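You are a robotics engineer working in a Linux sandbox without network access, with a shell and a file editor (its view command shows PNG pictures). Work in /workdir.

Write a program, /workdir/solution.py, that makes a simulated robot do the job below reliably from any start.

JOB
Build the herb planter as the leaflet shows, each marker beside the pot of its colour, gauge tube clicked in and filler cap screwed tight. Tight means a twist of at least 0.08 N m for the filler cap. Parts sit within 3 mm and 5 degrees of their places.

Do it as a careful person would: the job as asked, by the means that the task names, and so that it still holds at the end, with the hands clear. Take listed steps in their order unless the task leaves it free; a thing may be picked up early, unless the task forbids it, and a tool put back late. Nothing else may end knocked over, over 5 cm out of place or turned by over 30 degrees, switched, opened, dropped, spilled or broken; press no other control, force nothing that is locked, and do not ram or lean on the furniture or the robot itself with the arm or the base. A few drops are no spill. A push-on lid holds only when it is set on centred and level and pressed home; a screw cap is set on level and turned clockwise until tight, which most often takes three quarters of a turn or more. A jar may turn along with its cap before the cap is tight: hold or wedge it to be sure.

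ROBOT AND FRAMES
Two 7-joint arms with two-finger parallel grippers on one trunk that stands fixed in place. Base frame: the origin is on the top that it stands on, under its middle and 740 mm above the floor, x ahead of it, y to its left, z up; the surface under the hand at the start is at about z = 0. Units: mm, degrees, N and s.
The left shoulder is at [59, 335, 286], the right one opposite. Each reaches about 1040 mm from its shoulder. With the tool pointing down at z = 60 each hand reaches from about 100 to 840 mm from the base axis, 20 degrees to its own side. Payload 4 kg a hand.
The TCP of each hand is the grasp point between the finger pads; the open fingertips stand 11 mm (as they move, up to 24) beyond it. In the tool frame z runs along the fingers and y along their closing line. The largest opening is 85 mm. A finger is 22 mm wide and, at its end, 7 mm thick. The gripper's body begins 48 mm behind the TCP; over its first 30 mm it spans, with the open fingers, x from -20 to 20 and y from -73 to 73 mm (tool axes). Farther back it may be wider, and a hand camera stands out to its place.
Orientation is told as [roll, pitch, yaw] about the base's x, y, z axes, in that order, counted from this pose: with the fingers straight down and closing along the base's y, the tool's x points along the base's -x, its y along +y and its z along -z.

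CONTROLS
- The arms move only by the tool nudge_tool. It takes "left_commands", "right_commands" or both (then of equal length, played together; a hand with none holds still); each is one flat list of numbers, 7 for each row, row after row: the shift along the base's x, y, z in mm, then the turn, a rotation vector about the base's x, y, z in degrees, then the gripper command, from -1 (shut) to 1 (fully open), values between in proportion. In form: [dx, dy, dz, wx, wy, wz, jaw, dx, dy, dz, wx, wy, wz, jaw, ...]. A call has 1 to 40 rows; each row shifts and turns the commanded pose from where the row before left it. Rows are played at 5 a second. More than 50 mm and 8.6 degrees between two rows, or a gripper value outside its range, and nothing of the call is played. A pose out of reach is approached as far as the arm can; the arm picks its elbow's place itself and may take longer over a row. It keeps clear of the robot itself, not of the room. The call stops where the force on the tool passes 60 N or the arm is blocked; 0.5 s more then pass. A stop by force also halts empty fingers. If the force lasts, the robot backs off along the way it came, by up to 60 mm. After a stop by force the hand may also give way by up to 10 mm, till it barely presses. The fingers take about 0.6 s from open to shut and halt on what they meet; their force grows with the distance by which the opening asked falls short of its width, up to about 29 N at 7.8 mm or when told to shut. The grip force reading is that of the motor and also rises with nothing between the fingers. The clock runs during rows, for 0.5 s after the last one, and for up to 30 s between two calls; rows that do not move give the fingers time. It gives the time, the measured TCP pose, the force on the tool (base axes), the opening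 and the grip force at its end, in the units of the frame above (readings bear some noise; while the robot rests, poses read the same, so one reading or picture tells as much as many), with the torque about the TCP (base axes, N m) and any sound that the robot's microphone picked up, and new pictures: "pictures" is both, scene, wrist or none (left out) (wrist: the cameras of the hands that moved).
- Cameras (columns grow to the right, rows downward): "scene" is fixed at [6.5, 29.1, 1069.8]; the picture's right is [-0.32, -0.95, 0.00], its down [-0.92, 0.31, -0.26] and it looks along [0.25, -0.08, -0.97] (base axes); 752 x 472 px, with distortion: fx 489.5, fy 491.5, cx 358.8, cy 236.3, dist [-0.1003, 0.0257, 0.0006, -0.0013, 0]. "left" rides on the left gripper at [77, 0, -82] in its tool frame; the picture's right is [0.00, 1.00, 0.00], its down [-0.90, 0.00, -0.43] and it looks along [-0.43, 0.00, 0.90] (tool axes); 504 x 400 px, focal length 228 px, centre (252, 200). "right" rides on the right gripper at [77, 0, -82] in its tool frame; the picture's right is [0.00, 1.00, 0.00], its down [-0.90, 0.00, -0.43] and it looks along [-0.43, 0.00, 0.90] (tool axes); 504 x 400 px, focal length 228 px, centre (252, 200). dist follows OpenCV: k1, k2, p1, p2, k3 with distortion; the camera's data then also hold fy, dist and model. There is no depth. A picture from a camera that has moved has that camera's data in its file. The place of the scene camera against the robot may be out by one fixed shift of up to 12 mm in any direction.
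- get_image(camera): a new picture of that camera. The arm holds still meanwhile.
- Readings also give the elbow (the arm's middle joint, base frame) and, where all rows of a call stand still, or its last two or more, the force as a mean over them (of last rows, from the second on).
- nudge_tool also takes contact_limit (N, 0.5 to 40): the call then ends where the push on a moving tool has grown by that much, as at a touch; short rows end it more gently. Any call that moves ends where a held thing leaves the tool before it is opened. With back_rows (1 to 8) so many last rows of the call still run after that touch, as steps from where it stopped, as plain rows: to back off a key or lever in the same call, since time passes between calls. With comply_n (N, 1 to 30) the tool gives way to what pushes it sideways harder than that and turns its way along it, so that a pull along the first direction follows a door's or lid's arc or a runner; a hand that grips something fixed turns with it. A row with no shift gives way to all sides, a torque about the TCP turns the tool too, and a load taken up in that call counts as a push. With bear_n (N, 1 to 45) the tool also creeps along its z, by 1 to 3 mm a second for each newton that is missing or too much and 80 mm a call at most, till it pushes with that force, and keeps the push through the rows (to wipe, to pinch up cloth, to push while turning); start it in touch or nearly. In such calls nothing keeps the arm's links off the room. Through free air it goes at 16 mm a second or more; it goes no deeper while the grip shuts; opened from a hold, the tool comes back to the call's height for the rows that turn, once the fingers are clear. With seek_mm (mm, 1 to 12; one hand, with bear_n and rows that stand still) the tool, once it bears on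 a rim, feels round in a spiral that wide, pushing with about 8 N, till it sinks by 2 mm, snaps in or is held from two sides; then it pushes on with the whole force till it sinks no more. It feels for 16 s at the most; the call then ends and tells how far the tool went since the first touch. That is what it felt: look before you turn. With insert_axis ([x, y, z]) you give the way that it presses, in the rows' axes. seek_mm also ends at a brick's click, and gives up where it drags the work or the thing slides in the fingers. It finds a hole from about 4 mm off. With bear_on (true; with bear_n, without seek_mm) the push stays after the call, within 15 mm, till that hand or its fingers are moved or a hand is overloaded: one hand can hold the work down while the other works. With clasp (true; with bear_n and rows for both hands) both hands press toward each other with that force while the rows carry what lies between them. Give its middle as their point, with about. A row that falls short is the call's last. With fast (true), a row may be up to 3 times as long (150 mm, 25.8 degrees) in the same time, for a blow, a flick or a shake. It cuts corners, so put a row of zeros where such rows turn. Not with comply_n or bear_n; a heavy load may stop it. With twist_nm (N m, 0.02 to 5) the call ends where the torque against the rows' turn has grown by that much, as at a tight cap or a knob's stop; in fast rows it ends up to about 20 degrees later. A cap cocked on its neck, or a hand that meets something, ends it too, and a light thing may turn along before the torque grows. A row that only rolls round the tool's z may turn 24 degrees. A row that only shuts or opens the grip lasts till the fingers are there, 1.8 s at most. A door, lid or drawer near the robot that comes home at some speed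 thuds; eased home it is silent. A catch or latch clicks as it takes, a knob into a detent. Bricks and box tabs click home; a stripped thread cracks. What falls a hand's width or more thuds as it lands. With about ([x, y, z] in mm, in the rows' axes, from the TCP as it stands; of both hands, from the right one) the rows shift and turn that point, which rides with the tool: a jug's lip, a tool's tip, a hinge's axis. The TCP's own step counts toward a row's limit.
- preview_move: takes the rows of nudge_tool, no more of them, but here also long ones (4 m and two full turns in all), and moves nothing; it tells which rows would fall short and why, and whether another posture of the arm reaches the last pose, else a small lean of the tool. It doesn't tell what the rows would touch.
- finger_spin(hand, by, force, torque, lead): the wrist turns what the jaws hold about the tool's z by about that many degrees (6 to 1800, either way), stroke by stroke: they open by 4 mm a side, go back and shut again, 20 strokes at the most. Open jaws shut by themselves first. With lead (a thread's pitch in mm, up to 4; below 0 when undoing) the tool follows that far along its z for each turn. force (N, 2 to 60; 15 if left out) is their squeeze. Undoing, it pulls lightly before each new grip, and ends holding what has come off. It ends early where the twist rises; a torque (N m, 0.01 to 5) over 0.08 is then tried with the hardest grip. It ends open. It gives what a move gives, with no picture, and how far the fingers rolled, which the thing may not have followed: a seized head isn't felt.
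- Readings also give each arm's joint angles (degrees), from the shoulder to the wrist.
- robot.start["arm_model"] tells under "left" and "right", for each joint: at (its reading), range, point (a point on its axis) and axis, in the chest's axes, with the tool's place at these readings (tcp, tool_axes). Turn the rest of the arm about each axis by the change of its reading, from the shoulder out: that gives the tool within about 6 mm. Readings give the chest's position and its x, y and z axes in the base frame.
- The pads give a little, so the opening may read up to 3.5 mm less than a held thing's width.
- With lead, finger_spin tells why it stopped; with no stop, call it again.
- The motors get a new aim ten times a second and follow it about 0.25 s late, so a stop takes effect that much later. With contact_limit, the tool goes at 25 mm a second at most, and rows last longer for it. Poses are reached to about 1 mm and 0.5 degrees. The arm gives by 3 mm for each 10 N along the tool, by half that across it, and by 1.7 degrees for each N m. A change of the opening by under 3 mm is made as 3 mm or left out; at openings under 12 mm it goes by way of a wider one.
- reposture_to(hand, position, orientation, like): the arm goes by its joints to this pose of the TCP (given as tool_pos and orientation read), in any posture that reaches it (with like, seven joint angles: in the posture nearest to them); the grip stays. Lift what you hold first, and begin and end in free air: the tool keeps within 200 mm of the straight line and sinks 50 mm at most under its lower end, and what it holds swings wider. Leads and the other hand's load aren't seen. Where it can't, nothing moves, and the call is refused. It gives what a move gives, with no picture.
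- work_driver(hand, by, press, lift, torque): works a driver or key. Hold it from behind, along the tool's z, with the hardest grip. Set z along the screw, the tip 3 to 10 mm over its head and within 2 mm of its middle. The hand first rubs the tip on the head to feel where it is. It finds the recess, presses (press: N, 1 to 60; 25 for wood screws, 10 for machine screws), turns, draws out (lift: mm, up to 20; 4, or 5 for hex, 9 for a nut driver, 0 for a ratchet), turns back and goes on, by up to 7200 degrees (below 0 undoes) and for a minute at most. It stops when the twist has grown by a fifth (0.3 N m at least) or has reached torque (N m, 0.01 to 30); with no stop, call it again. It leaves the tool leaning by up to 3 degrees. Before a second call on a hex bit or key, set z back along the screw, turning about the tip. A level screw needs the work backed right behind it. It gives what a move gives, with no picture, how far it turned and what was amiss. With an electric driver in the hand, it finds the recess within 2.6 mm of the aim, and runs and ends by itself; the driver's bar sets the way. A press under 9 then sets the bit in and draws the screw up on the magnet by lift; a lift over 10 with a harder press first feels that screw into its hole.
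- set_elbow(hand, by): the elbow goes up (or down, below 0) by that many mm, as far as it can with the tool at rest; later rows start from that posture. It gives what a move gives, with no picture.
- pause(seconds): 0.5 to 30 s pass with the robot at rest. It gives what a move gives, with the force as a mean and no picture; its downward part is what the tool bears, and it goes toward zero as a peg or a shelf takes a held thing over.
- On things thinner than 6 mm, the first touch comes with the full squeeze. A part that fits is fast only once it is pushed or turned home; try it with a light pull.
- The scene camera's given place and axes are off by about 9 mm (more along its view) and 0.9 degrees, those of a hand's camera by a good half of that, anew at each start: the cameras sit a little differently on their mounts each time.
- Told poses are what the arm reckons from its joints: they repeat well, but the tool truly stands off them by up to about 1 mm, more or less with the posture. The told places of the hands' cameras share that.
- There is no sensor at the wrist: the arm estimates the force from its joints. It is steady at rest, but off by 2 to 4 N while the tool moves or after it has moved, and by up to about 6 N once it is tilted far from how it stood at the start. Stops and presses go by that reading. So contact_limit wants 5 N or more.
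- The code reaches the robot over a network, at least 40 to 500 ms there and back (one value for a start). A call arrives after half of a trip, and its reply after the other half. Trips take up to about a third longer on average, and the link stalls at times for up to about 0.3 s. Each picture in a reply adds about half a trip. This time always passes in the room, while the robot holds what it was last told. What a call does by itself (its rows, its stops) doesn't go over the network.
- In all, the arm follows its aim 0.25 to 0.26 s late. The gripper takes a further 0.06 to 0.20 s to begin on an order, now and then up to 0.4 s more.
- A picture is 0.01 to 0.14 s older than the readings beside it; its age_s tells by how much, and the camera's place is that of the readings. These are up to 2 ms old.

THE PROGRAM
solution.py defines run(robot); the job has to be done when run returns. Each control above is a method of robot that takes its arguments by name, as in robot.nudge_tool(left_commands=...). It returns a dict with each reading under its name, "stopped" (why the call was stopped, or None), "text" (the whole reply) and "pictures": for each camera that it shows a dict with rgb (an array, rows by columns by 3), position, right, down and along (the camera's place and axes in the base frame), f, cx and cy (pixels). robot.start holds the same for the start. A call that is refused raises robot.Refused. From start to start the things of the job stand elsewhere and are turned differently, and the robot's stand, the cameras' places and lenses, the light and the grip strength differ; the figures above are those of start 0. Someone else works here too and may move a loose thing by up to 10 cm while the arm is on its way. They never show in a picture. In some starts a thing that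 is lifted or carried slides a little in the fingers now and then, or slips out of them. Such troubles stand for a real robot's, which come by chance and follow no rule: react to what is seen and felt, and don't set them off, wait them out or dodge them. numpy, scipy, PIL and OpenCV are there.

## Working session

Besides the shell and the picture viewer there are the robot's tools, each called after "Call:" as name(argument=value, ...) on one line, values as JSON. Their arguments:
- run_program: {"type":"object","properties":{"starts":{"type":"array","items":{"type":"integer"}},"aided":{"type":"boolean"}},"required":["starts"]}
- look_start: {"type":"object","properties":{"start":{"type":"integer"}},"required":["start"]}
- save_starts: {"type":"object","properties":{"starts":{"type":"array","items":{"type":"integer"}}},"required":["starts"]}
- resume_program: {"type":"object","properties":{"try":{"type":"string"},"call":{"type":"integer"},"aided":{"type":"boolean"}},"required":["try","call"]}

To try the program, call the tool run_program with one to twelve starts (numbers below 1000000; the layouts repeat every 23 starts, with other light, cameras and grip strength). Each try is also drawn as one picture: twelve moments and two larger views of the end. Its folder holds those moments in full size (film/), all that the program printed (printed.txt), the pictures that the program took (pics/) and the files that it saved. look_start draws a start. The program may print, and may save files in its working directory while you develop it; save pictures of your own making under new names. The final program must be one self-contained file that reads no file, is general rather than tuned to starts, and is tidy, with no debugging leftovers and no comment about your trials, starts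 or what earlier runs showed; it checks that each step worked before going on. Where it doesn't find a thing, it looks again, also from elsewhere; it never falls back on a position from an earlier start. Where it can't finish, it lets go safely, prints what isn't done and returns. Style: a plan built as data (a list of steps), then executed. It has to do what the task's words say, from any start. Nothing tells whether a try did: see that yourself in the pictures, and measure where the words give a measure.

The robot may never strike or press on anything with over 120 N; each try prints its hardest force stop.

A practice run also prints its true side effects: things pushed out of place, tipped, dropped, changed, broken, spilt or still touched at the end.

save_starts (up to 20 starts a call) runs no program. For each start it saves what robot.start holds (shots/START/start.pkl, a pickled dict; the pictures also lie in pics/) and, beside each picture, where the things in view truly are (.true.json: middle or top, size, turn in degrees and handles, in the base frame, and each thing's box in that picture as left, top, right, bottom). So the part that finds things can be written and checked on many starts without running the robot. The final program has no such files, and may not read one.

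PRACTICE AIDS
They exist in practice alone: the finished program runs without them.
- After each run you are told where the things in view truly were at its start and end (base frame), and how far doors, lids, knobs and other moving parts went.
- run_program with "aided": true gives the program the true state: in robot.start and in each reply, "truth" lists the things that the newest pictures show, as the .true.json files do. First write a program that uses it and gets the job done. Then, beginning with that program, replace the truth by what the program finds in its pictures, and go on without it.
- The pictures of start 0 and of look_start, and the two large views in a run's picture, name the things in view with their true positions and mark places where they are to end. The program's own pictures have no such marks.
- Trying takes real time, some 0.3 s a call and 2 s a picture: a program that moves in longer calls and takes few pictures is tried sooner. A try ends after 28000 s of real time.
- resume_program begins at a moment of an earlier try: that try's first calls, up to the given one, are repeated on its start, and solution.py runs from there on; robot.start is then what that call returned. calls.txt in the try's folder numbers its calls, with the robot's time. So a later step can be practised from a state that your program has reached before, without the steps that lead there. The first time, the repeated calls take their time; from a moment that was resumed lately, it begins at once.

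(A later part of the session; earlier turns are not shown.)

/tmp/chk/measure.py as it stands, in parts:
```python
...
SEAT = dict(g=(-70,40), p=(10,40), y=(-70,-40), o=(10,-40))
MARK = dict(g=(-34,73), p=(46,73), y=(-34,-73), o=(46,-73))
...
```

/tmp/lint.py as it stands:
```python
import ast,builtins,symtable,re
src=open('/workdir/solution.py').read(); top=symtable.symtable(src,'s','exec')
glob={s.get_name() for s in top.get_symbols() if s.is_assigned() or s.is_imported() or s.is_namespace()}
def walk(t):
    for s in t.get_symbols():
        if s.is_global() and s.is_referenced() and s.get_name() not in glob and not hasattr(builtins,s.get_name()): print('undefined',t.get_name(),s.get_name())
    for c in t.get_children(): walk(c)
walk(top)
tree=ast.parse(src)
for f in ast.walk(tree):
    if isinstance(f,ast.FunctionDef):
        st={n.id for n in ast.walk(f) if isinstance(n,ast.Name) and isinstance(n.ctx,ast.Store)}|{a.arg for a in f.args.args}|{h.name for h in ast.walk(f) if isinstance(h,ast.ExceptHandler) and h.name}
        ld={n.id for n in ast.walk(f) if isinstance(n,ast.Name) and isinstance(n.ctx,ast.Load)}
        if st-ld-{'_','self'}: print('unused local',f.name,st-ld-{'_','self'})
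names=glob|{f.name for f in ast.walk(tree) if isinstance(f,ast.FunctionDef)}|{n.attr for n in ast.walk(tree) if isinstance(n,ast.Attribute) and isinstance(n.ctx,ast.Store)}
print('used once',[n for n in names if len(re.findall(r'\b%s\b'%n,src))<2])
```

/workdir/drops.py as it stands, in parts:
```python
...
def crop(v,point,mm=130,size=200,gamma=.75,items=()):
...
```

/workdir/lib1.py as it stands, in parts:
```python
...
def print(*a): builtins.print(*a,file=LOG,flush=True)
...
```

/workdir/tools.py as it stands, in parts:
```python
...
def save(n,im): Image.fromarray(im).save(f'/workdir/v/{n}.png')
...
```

View /tmp/chk/ends_a.png

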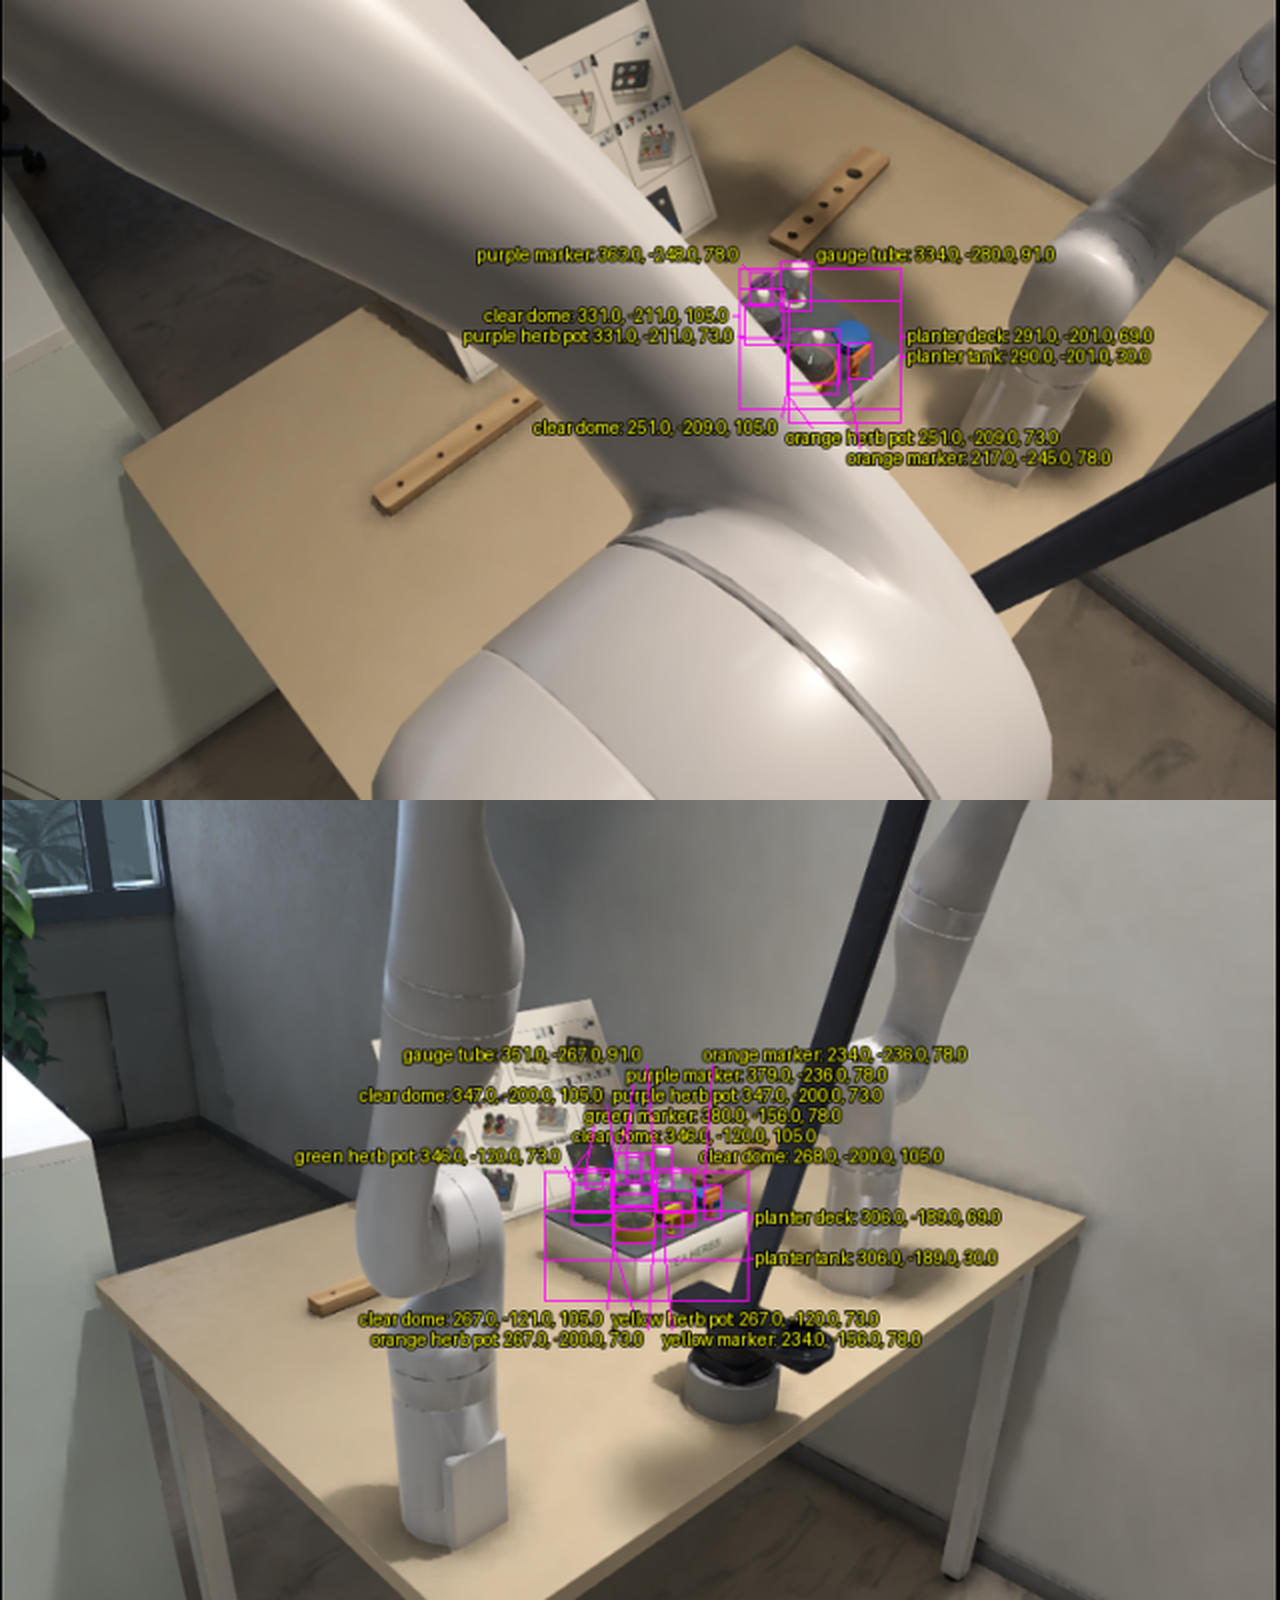

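View /tmp/chk/ends_b.png

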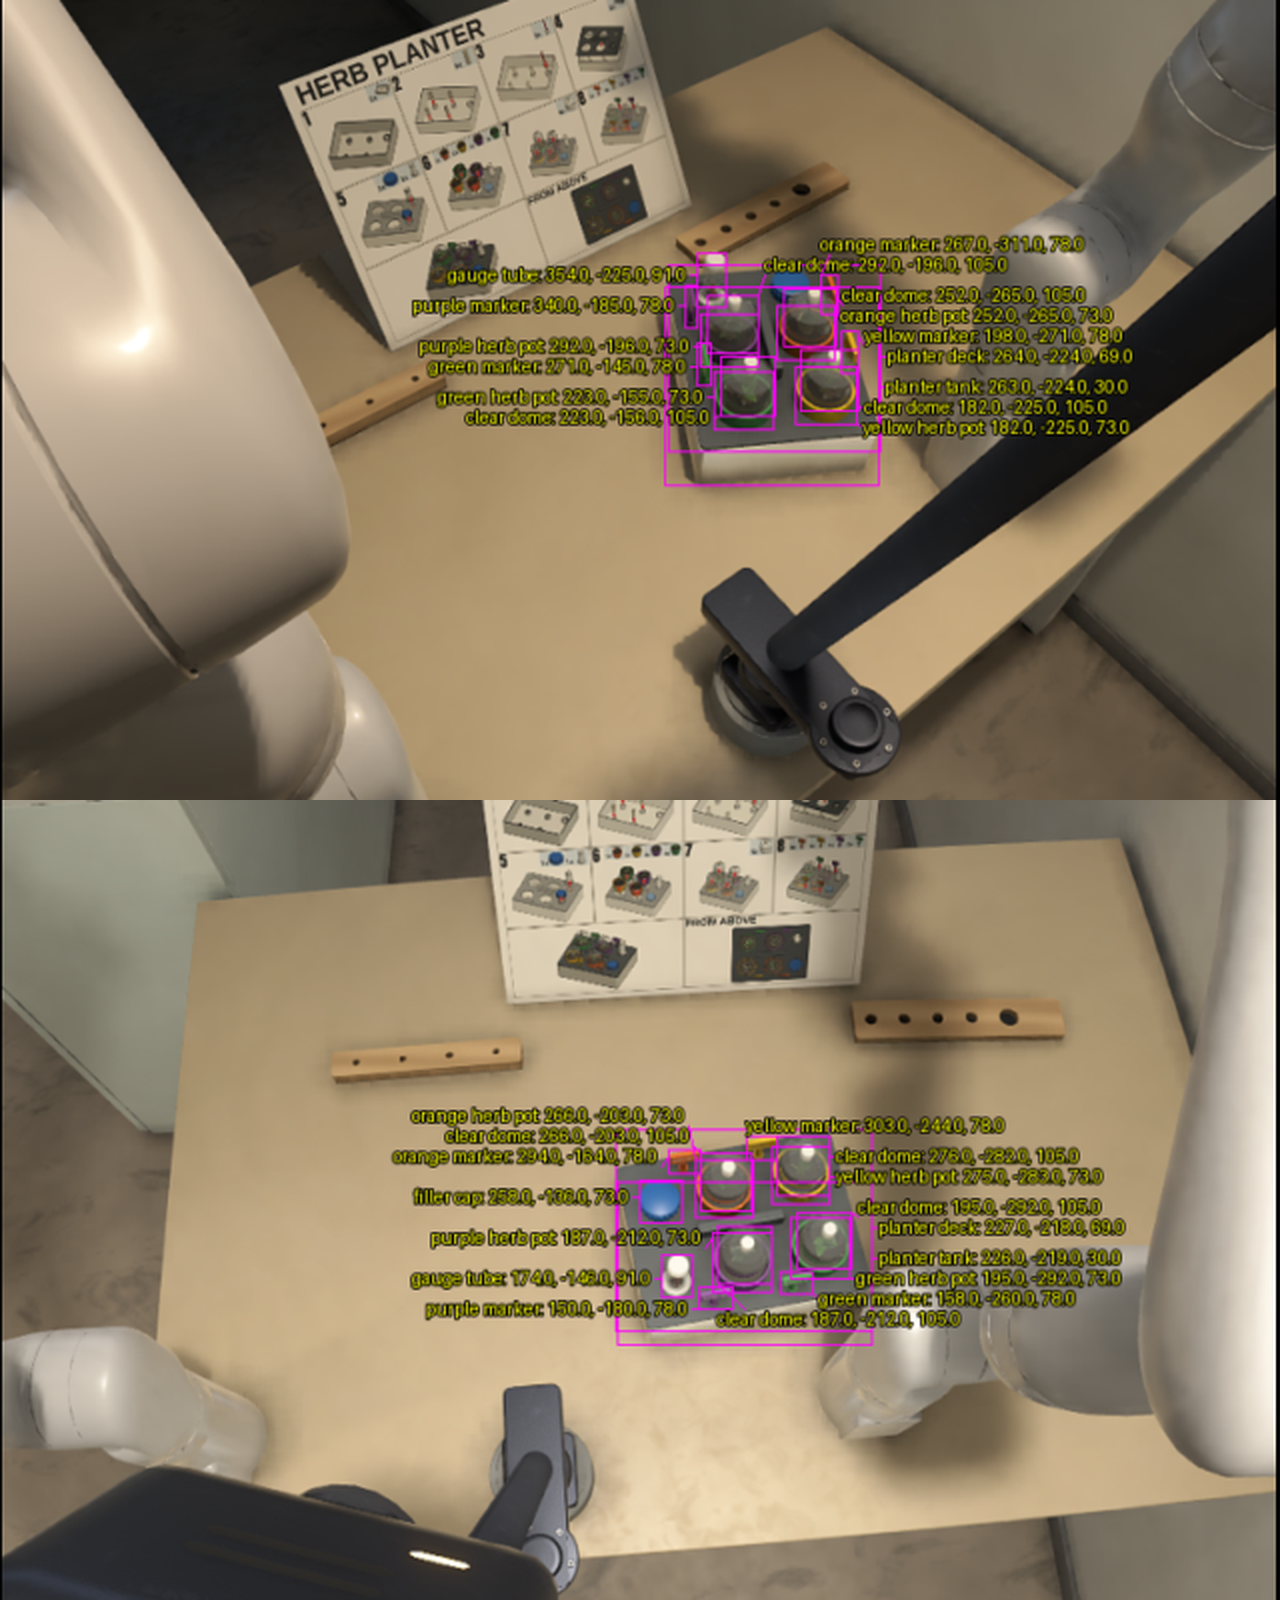

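View /tmp/chk/ends_c.png

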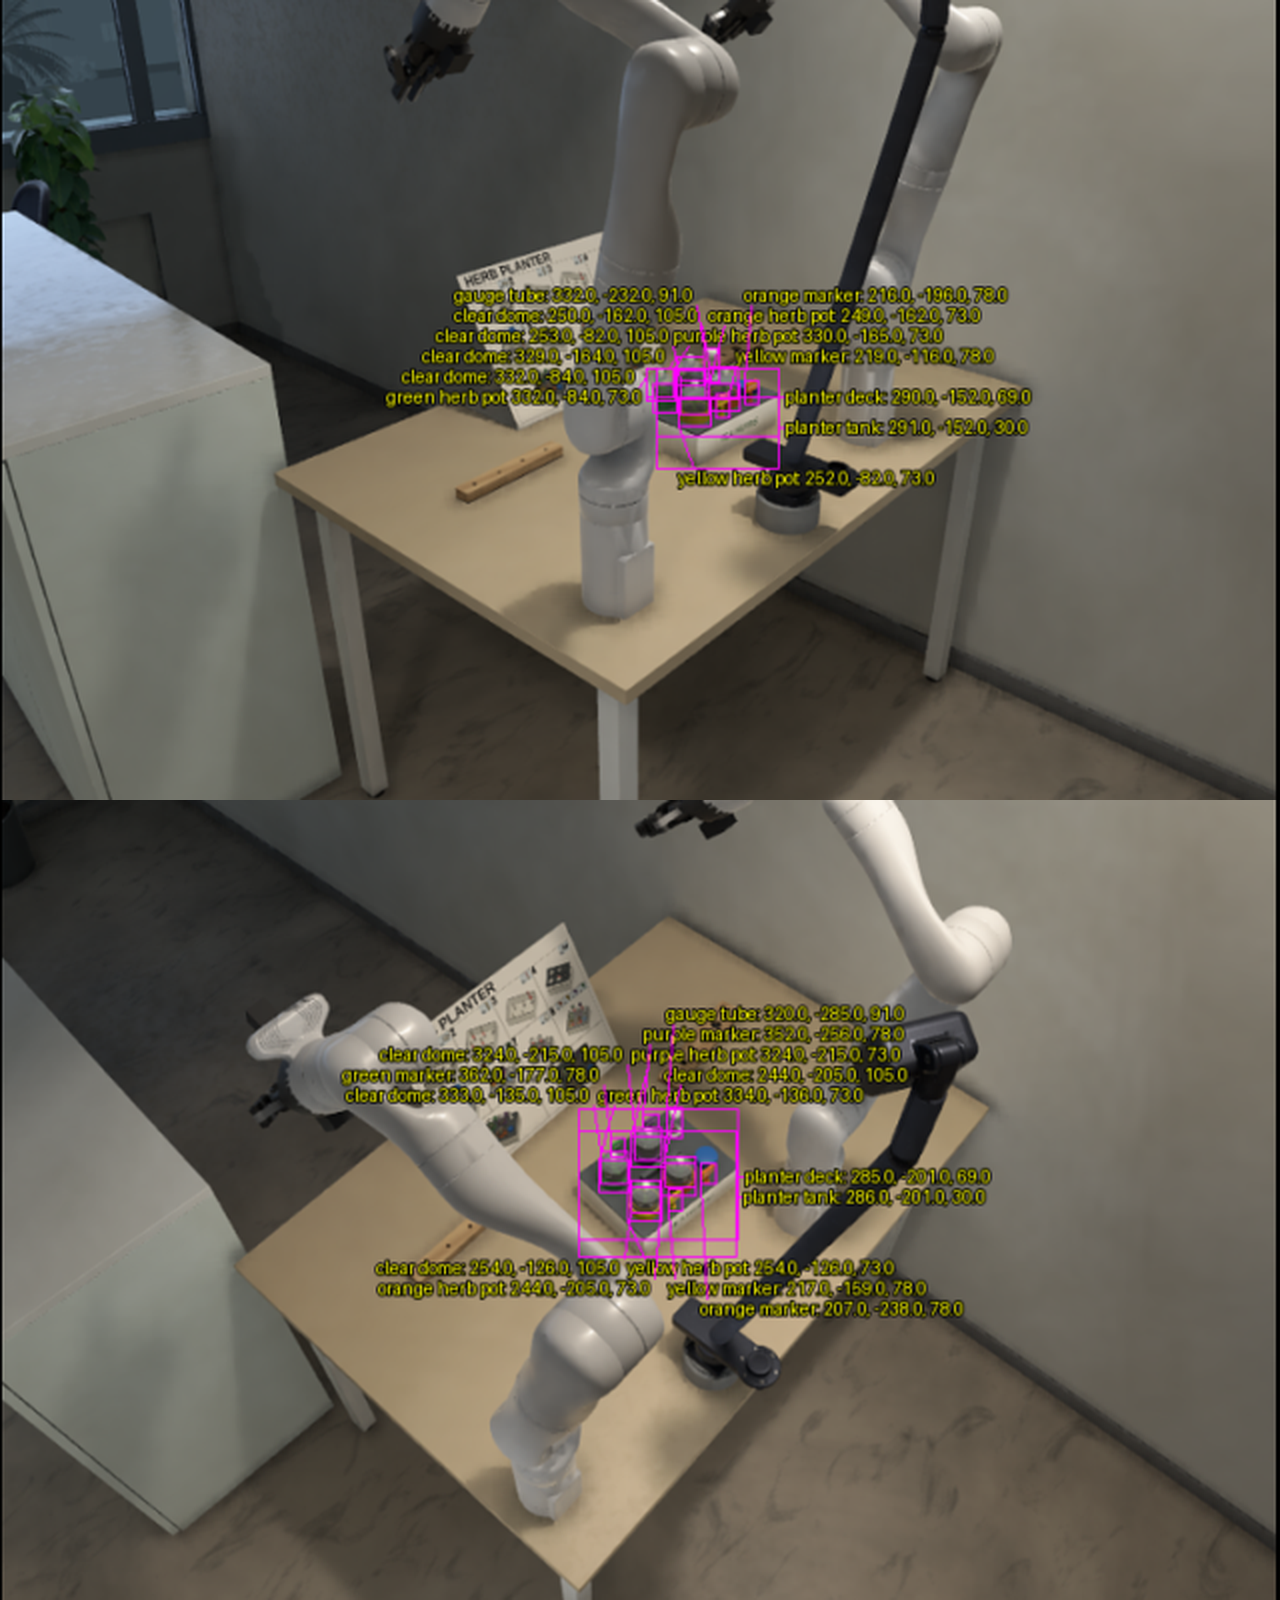

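View /tmp/chk/ends_d.png

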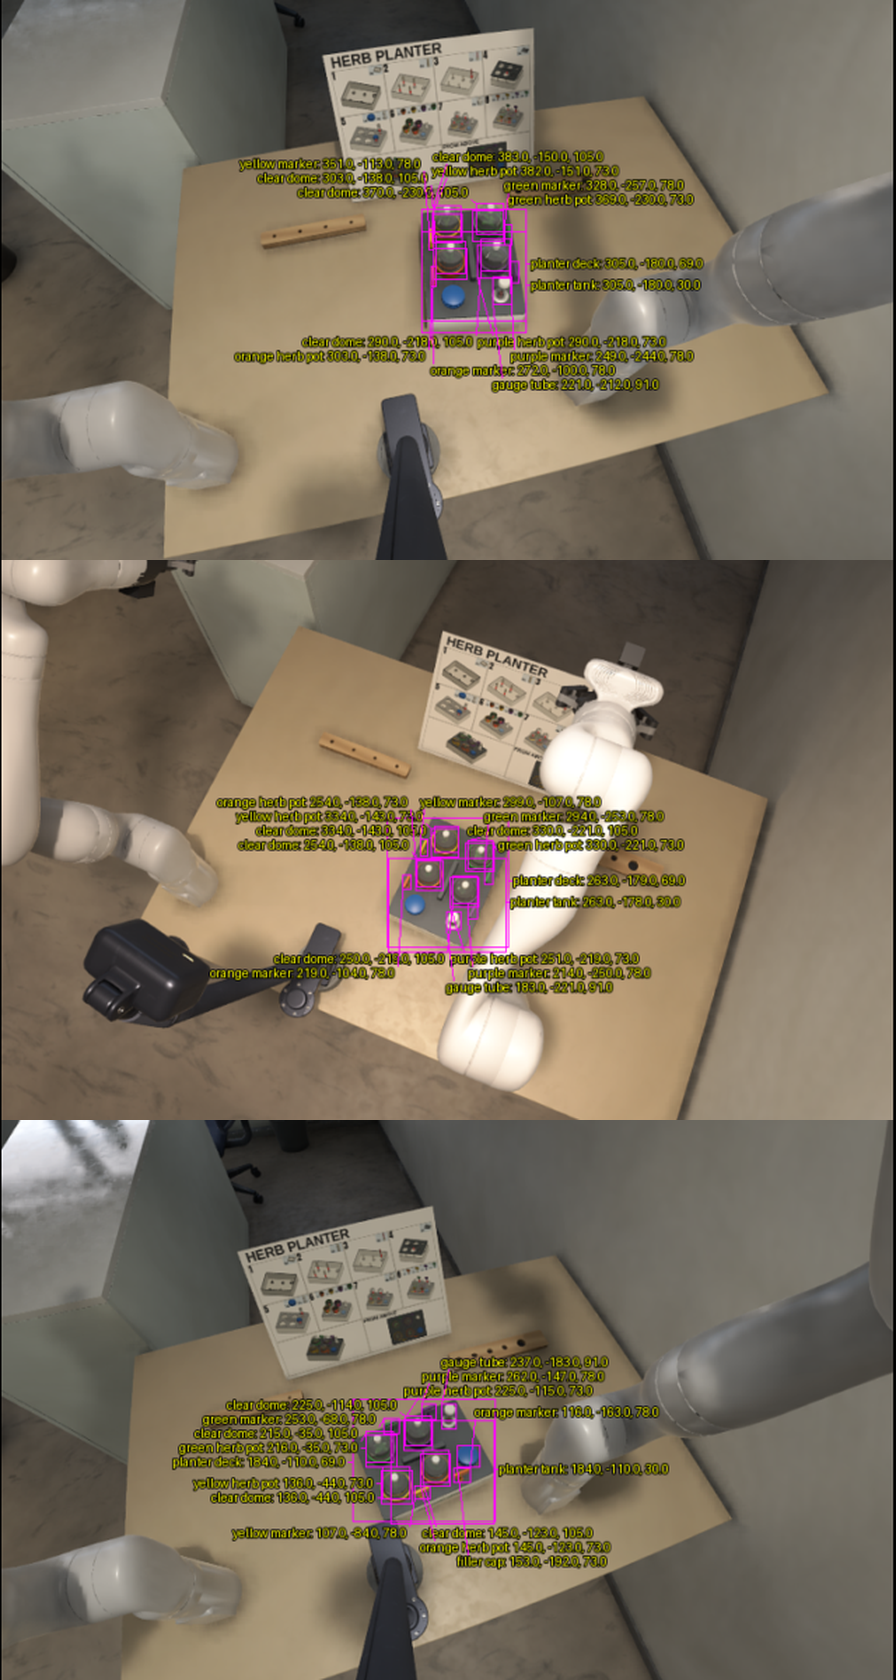

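```bash
cd /tmp/chk && cat > measure2.py <<'EOF'
import numpy as np
from measure import SEAT, MARK
def fit(name, deck, pots, domes, marks, tube):
    pairs = [(MARK[k], marks[k]) for k in marks] + [((78,45), tube)]
    A = np.array([a for a,b in pairs], float); B = np.array([b for a,b in pairs], float) - deck
    t = np.arctan2((A[:,0]*B[:,1]-A[:,1]*B[:,0]).sum(), (A*B).sum())
    R = np.array([[np.cos(t), -np.sin(t)], [np.sin(t), np.cos(t)]])
    off = lambda p, s: float(np.linalg.norm(R.T @ (np.array(p) - deck) - s))
    print(name, 'turn %.1f' % np.degrees(t), 'pots %.1f' % max(off(pots[k], SEAT[k]) for k in pots),
          'domes/deck %.1f' % max(min(off(d, s) for s in SEAT.values()) for d in domes),
          'domes/pot %.1f' % max(min(np.hypot(d[0]-p[0], d[1]-p[1]) for p in pots.values()) for d in domes),
          'marks %.1f' % max(off(marks[k], MARK[k]) for k in marks), 'tube %.1f' % off(tube, (78,45)))
fit(205,(291,-201),dict(p=(331,-211),o=(251,-209)),[(331,-211),(251,-209)],dict(p=(363,-248),o=(217,-245)),(334,-280))
fit(206,(251,-213),dict(g=(289,-141),p=(291,-221),y=(210,-143),o=(211,-223)),[(291,-220),(290,-141),(210,-142),(211,-223)],dict(p=(325,-257),g=(324,-177),y=(177,-180),o=(179,-260)),(298,-290))
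fit(207,(306,-189),dict(g=(346,-120),p=(347,-200),y=(267,-120),o=(267,-200)),[(347,-200),(346,-120),(268,-200),(267,-121)],dict(p=(379,-236),g=(380,-156),y=(234,-156),o=(234,-236)),(351,-267))
fit(208,(264,-224),dict(g=(223,-155),p=(292,-196),y=(182,-225),o=(252,-265)),[(292,-196),(252,-265),(182,-225),(223,-156)],dict(p=(340,-185),g=(271,-145),y=(198,-271),o=(267,-311)),(354,-225))
fit(209,(227,-218),dict(g=(195,-292),p=(187,-212),y=(275,-283),o=(266,-203)),[(266,-203),(276,-282),(195,-292),(187,-212)],dict(p=(150,-180),g=(158,-260),y=(303,-244),o=(294,-164)),(174,-146))
fit(210,(290,-152),dict(g=(332,-84),p=(330,-165),y=(252,-82),o=(249,-162)),[(250,-162),(253,-82),(329,-164),(332,-84)],dict(y=(219,-116),o=(216,-196)),(332,-232))
fit(211,(285,-201),dict(g=(334,-136),p=(324,-215),y=(254,-126),o=(244,-205)),[(324,-215),(244,-205),(333,-135),(254,-126)],dict(p=(352,-256),g=(362,-177),y=(217,-159),o=(207,-238)),(320,-285))
fit(213,(305,-180),dict(g=(369,-230),p=(290,-218),y=(382,-151),o=(303,-138)),[(370,-230),(303,-138),(290,-218),(383,-150)],dict(g=(328,-257),p=(249,-244),y=(351,-113),o=(272,-100)),(221,-212))
EOF
python3 measure2.py
python3 - <<'EOF'
from PIL import Image
import glob
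f=sorted(glob.glob('/workdir/runs/028_start220/film/*.png'))
ims=[Image.open(f[i]).convert('RGB') for i in (0,9)]
w,h=ims[0].size; print(w,h,f[0],f[9])
box=(int(w*.2),int(h*.15),int(w*.55),int(h*.7))
c=[im.crop(box) for im in ims]; c=[x.resize((x.width*3,x.height*3),Image.LANCZOS) for x in c]
out=Image.new('RGB',(c[0].width*2,c[0].height))
for k,x in enumerate(c): out.paste(x,(k*x.width,0))
out.save('/tmp/chk/marker220.png')
EOF
cd /workdir; python3 /tmp/lint.py; grep -nE "open\(|pickle|truth|imwrite|np\.load|\.save\(" solution.py | head; md5sum solution.py
```

```text
205 turn -91.3 pots 1.1 domes/deck 1.1 domes/pot 0.0 marks 0.6 tube 0.2
206 turn -88.8 pots 1.3 domes/deck 2.2 domes/pot 1.0 marks 0.9 tube 0.4
207 turn -90.0 pots 1.4 domes/deck 2.3 domes/pot 1.0 marks 1.5 tube 0.1
208 turn -30.2 pots 2.2 domes/deck 2.2 domes/pot 1.0 marks 1.3 tube 0.6
209 turn 96.3 pots 1.0 domes/deck 2.0 domes/pot 1.4 marks 0.7 tube 0.7
210 turn -91.9 pots 1.7 domes/deck 1.4 domes/pot 1.4 marks 0.9 tube 0.7
211 turn -97.2 pots 1.1 domes/deck 1.6 domes/pot 1.4 marks 0.8 tube 1.0
213 turn 170.8 pots 1.8 domes/deck 3.0 domes/pot 1.4 marks 1.3 tube 0.2
640 400 /workdir/runs/028_start220/film/00_0s.png /workdir/runs/028_start220/film/09_1317s.png
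used once ['__str__', '__matmul__', '__call__']
9c450bf08c0cd01c25d4efb01da41520  solution.py
```

View /tmp/chk/marker220.png

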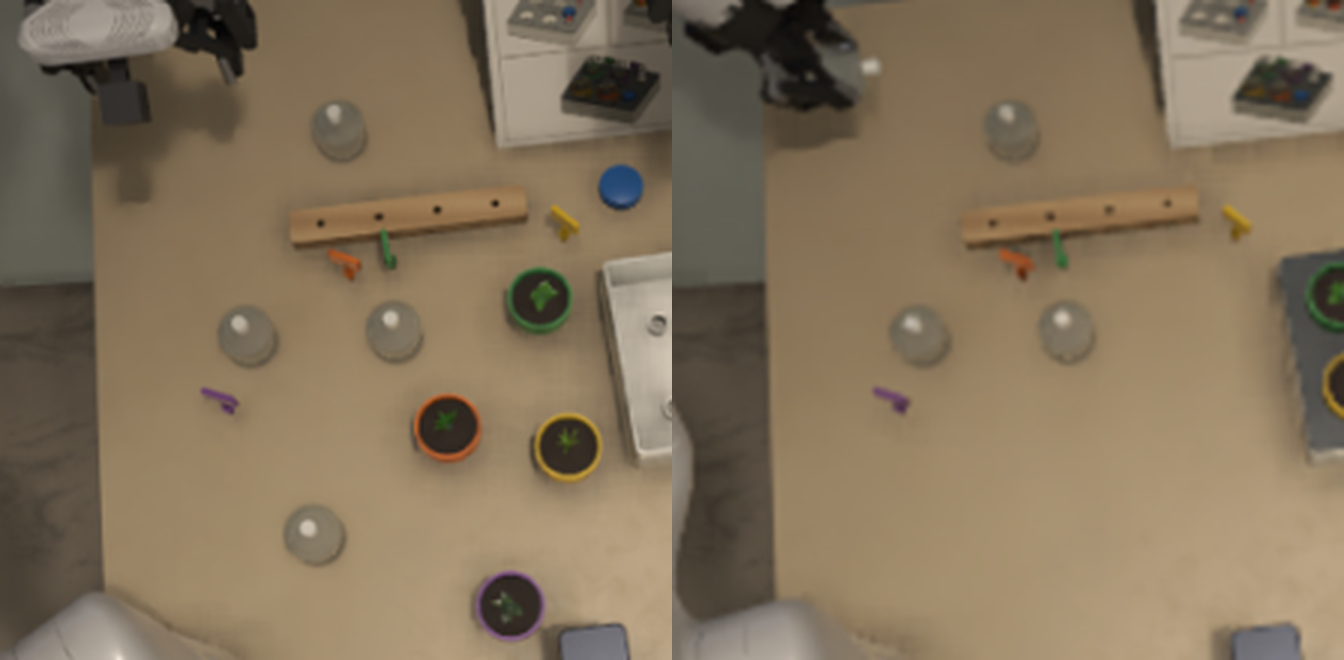

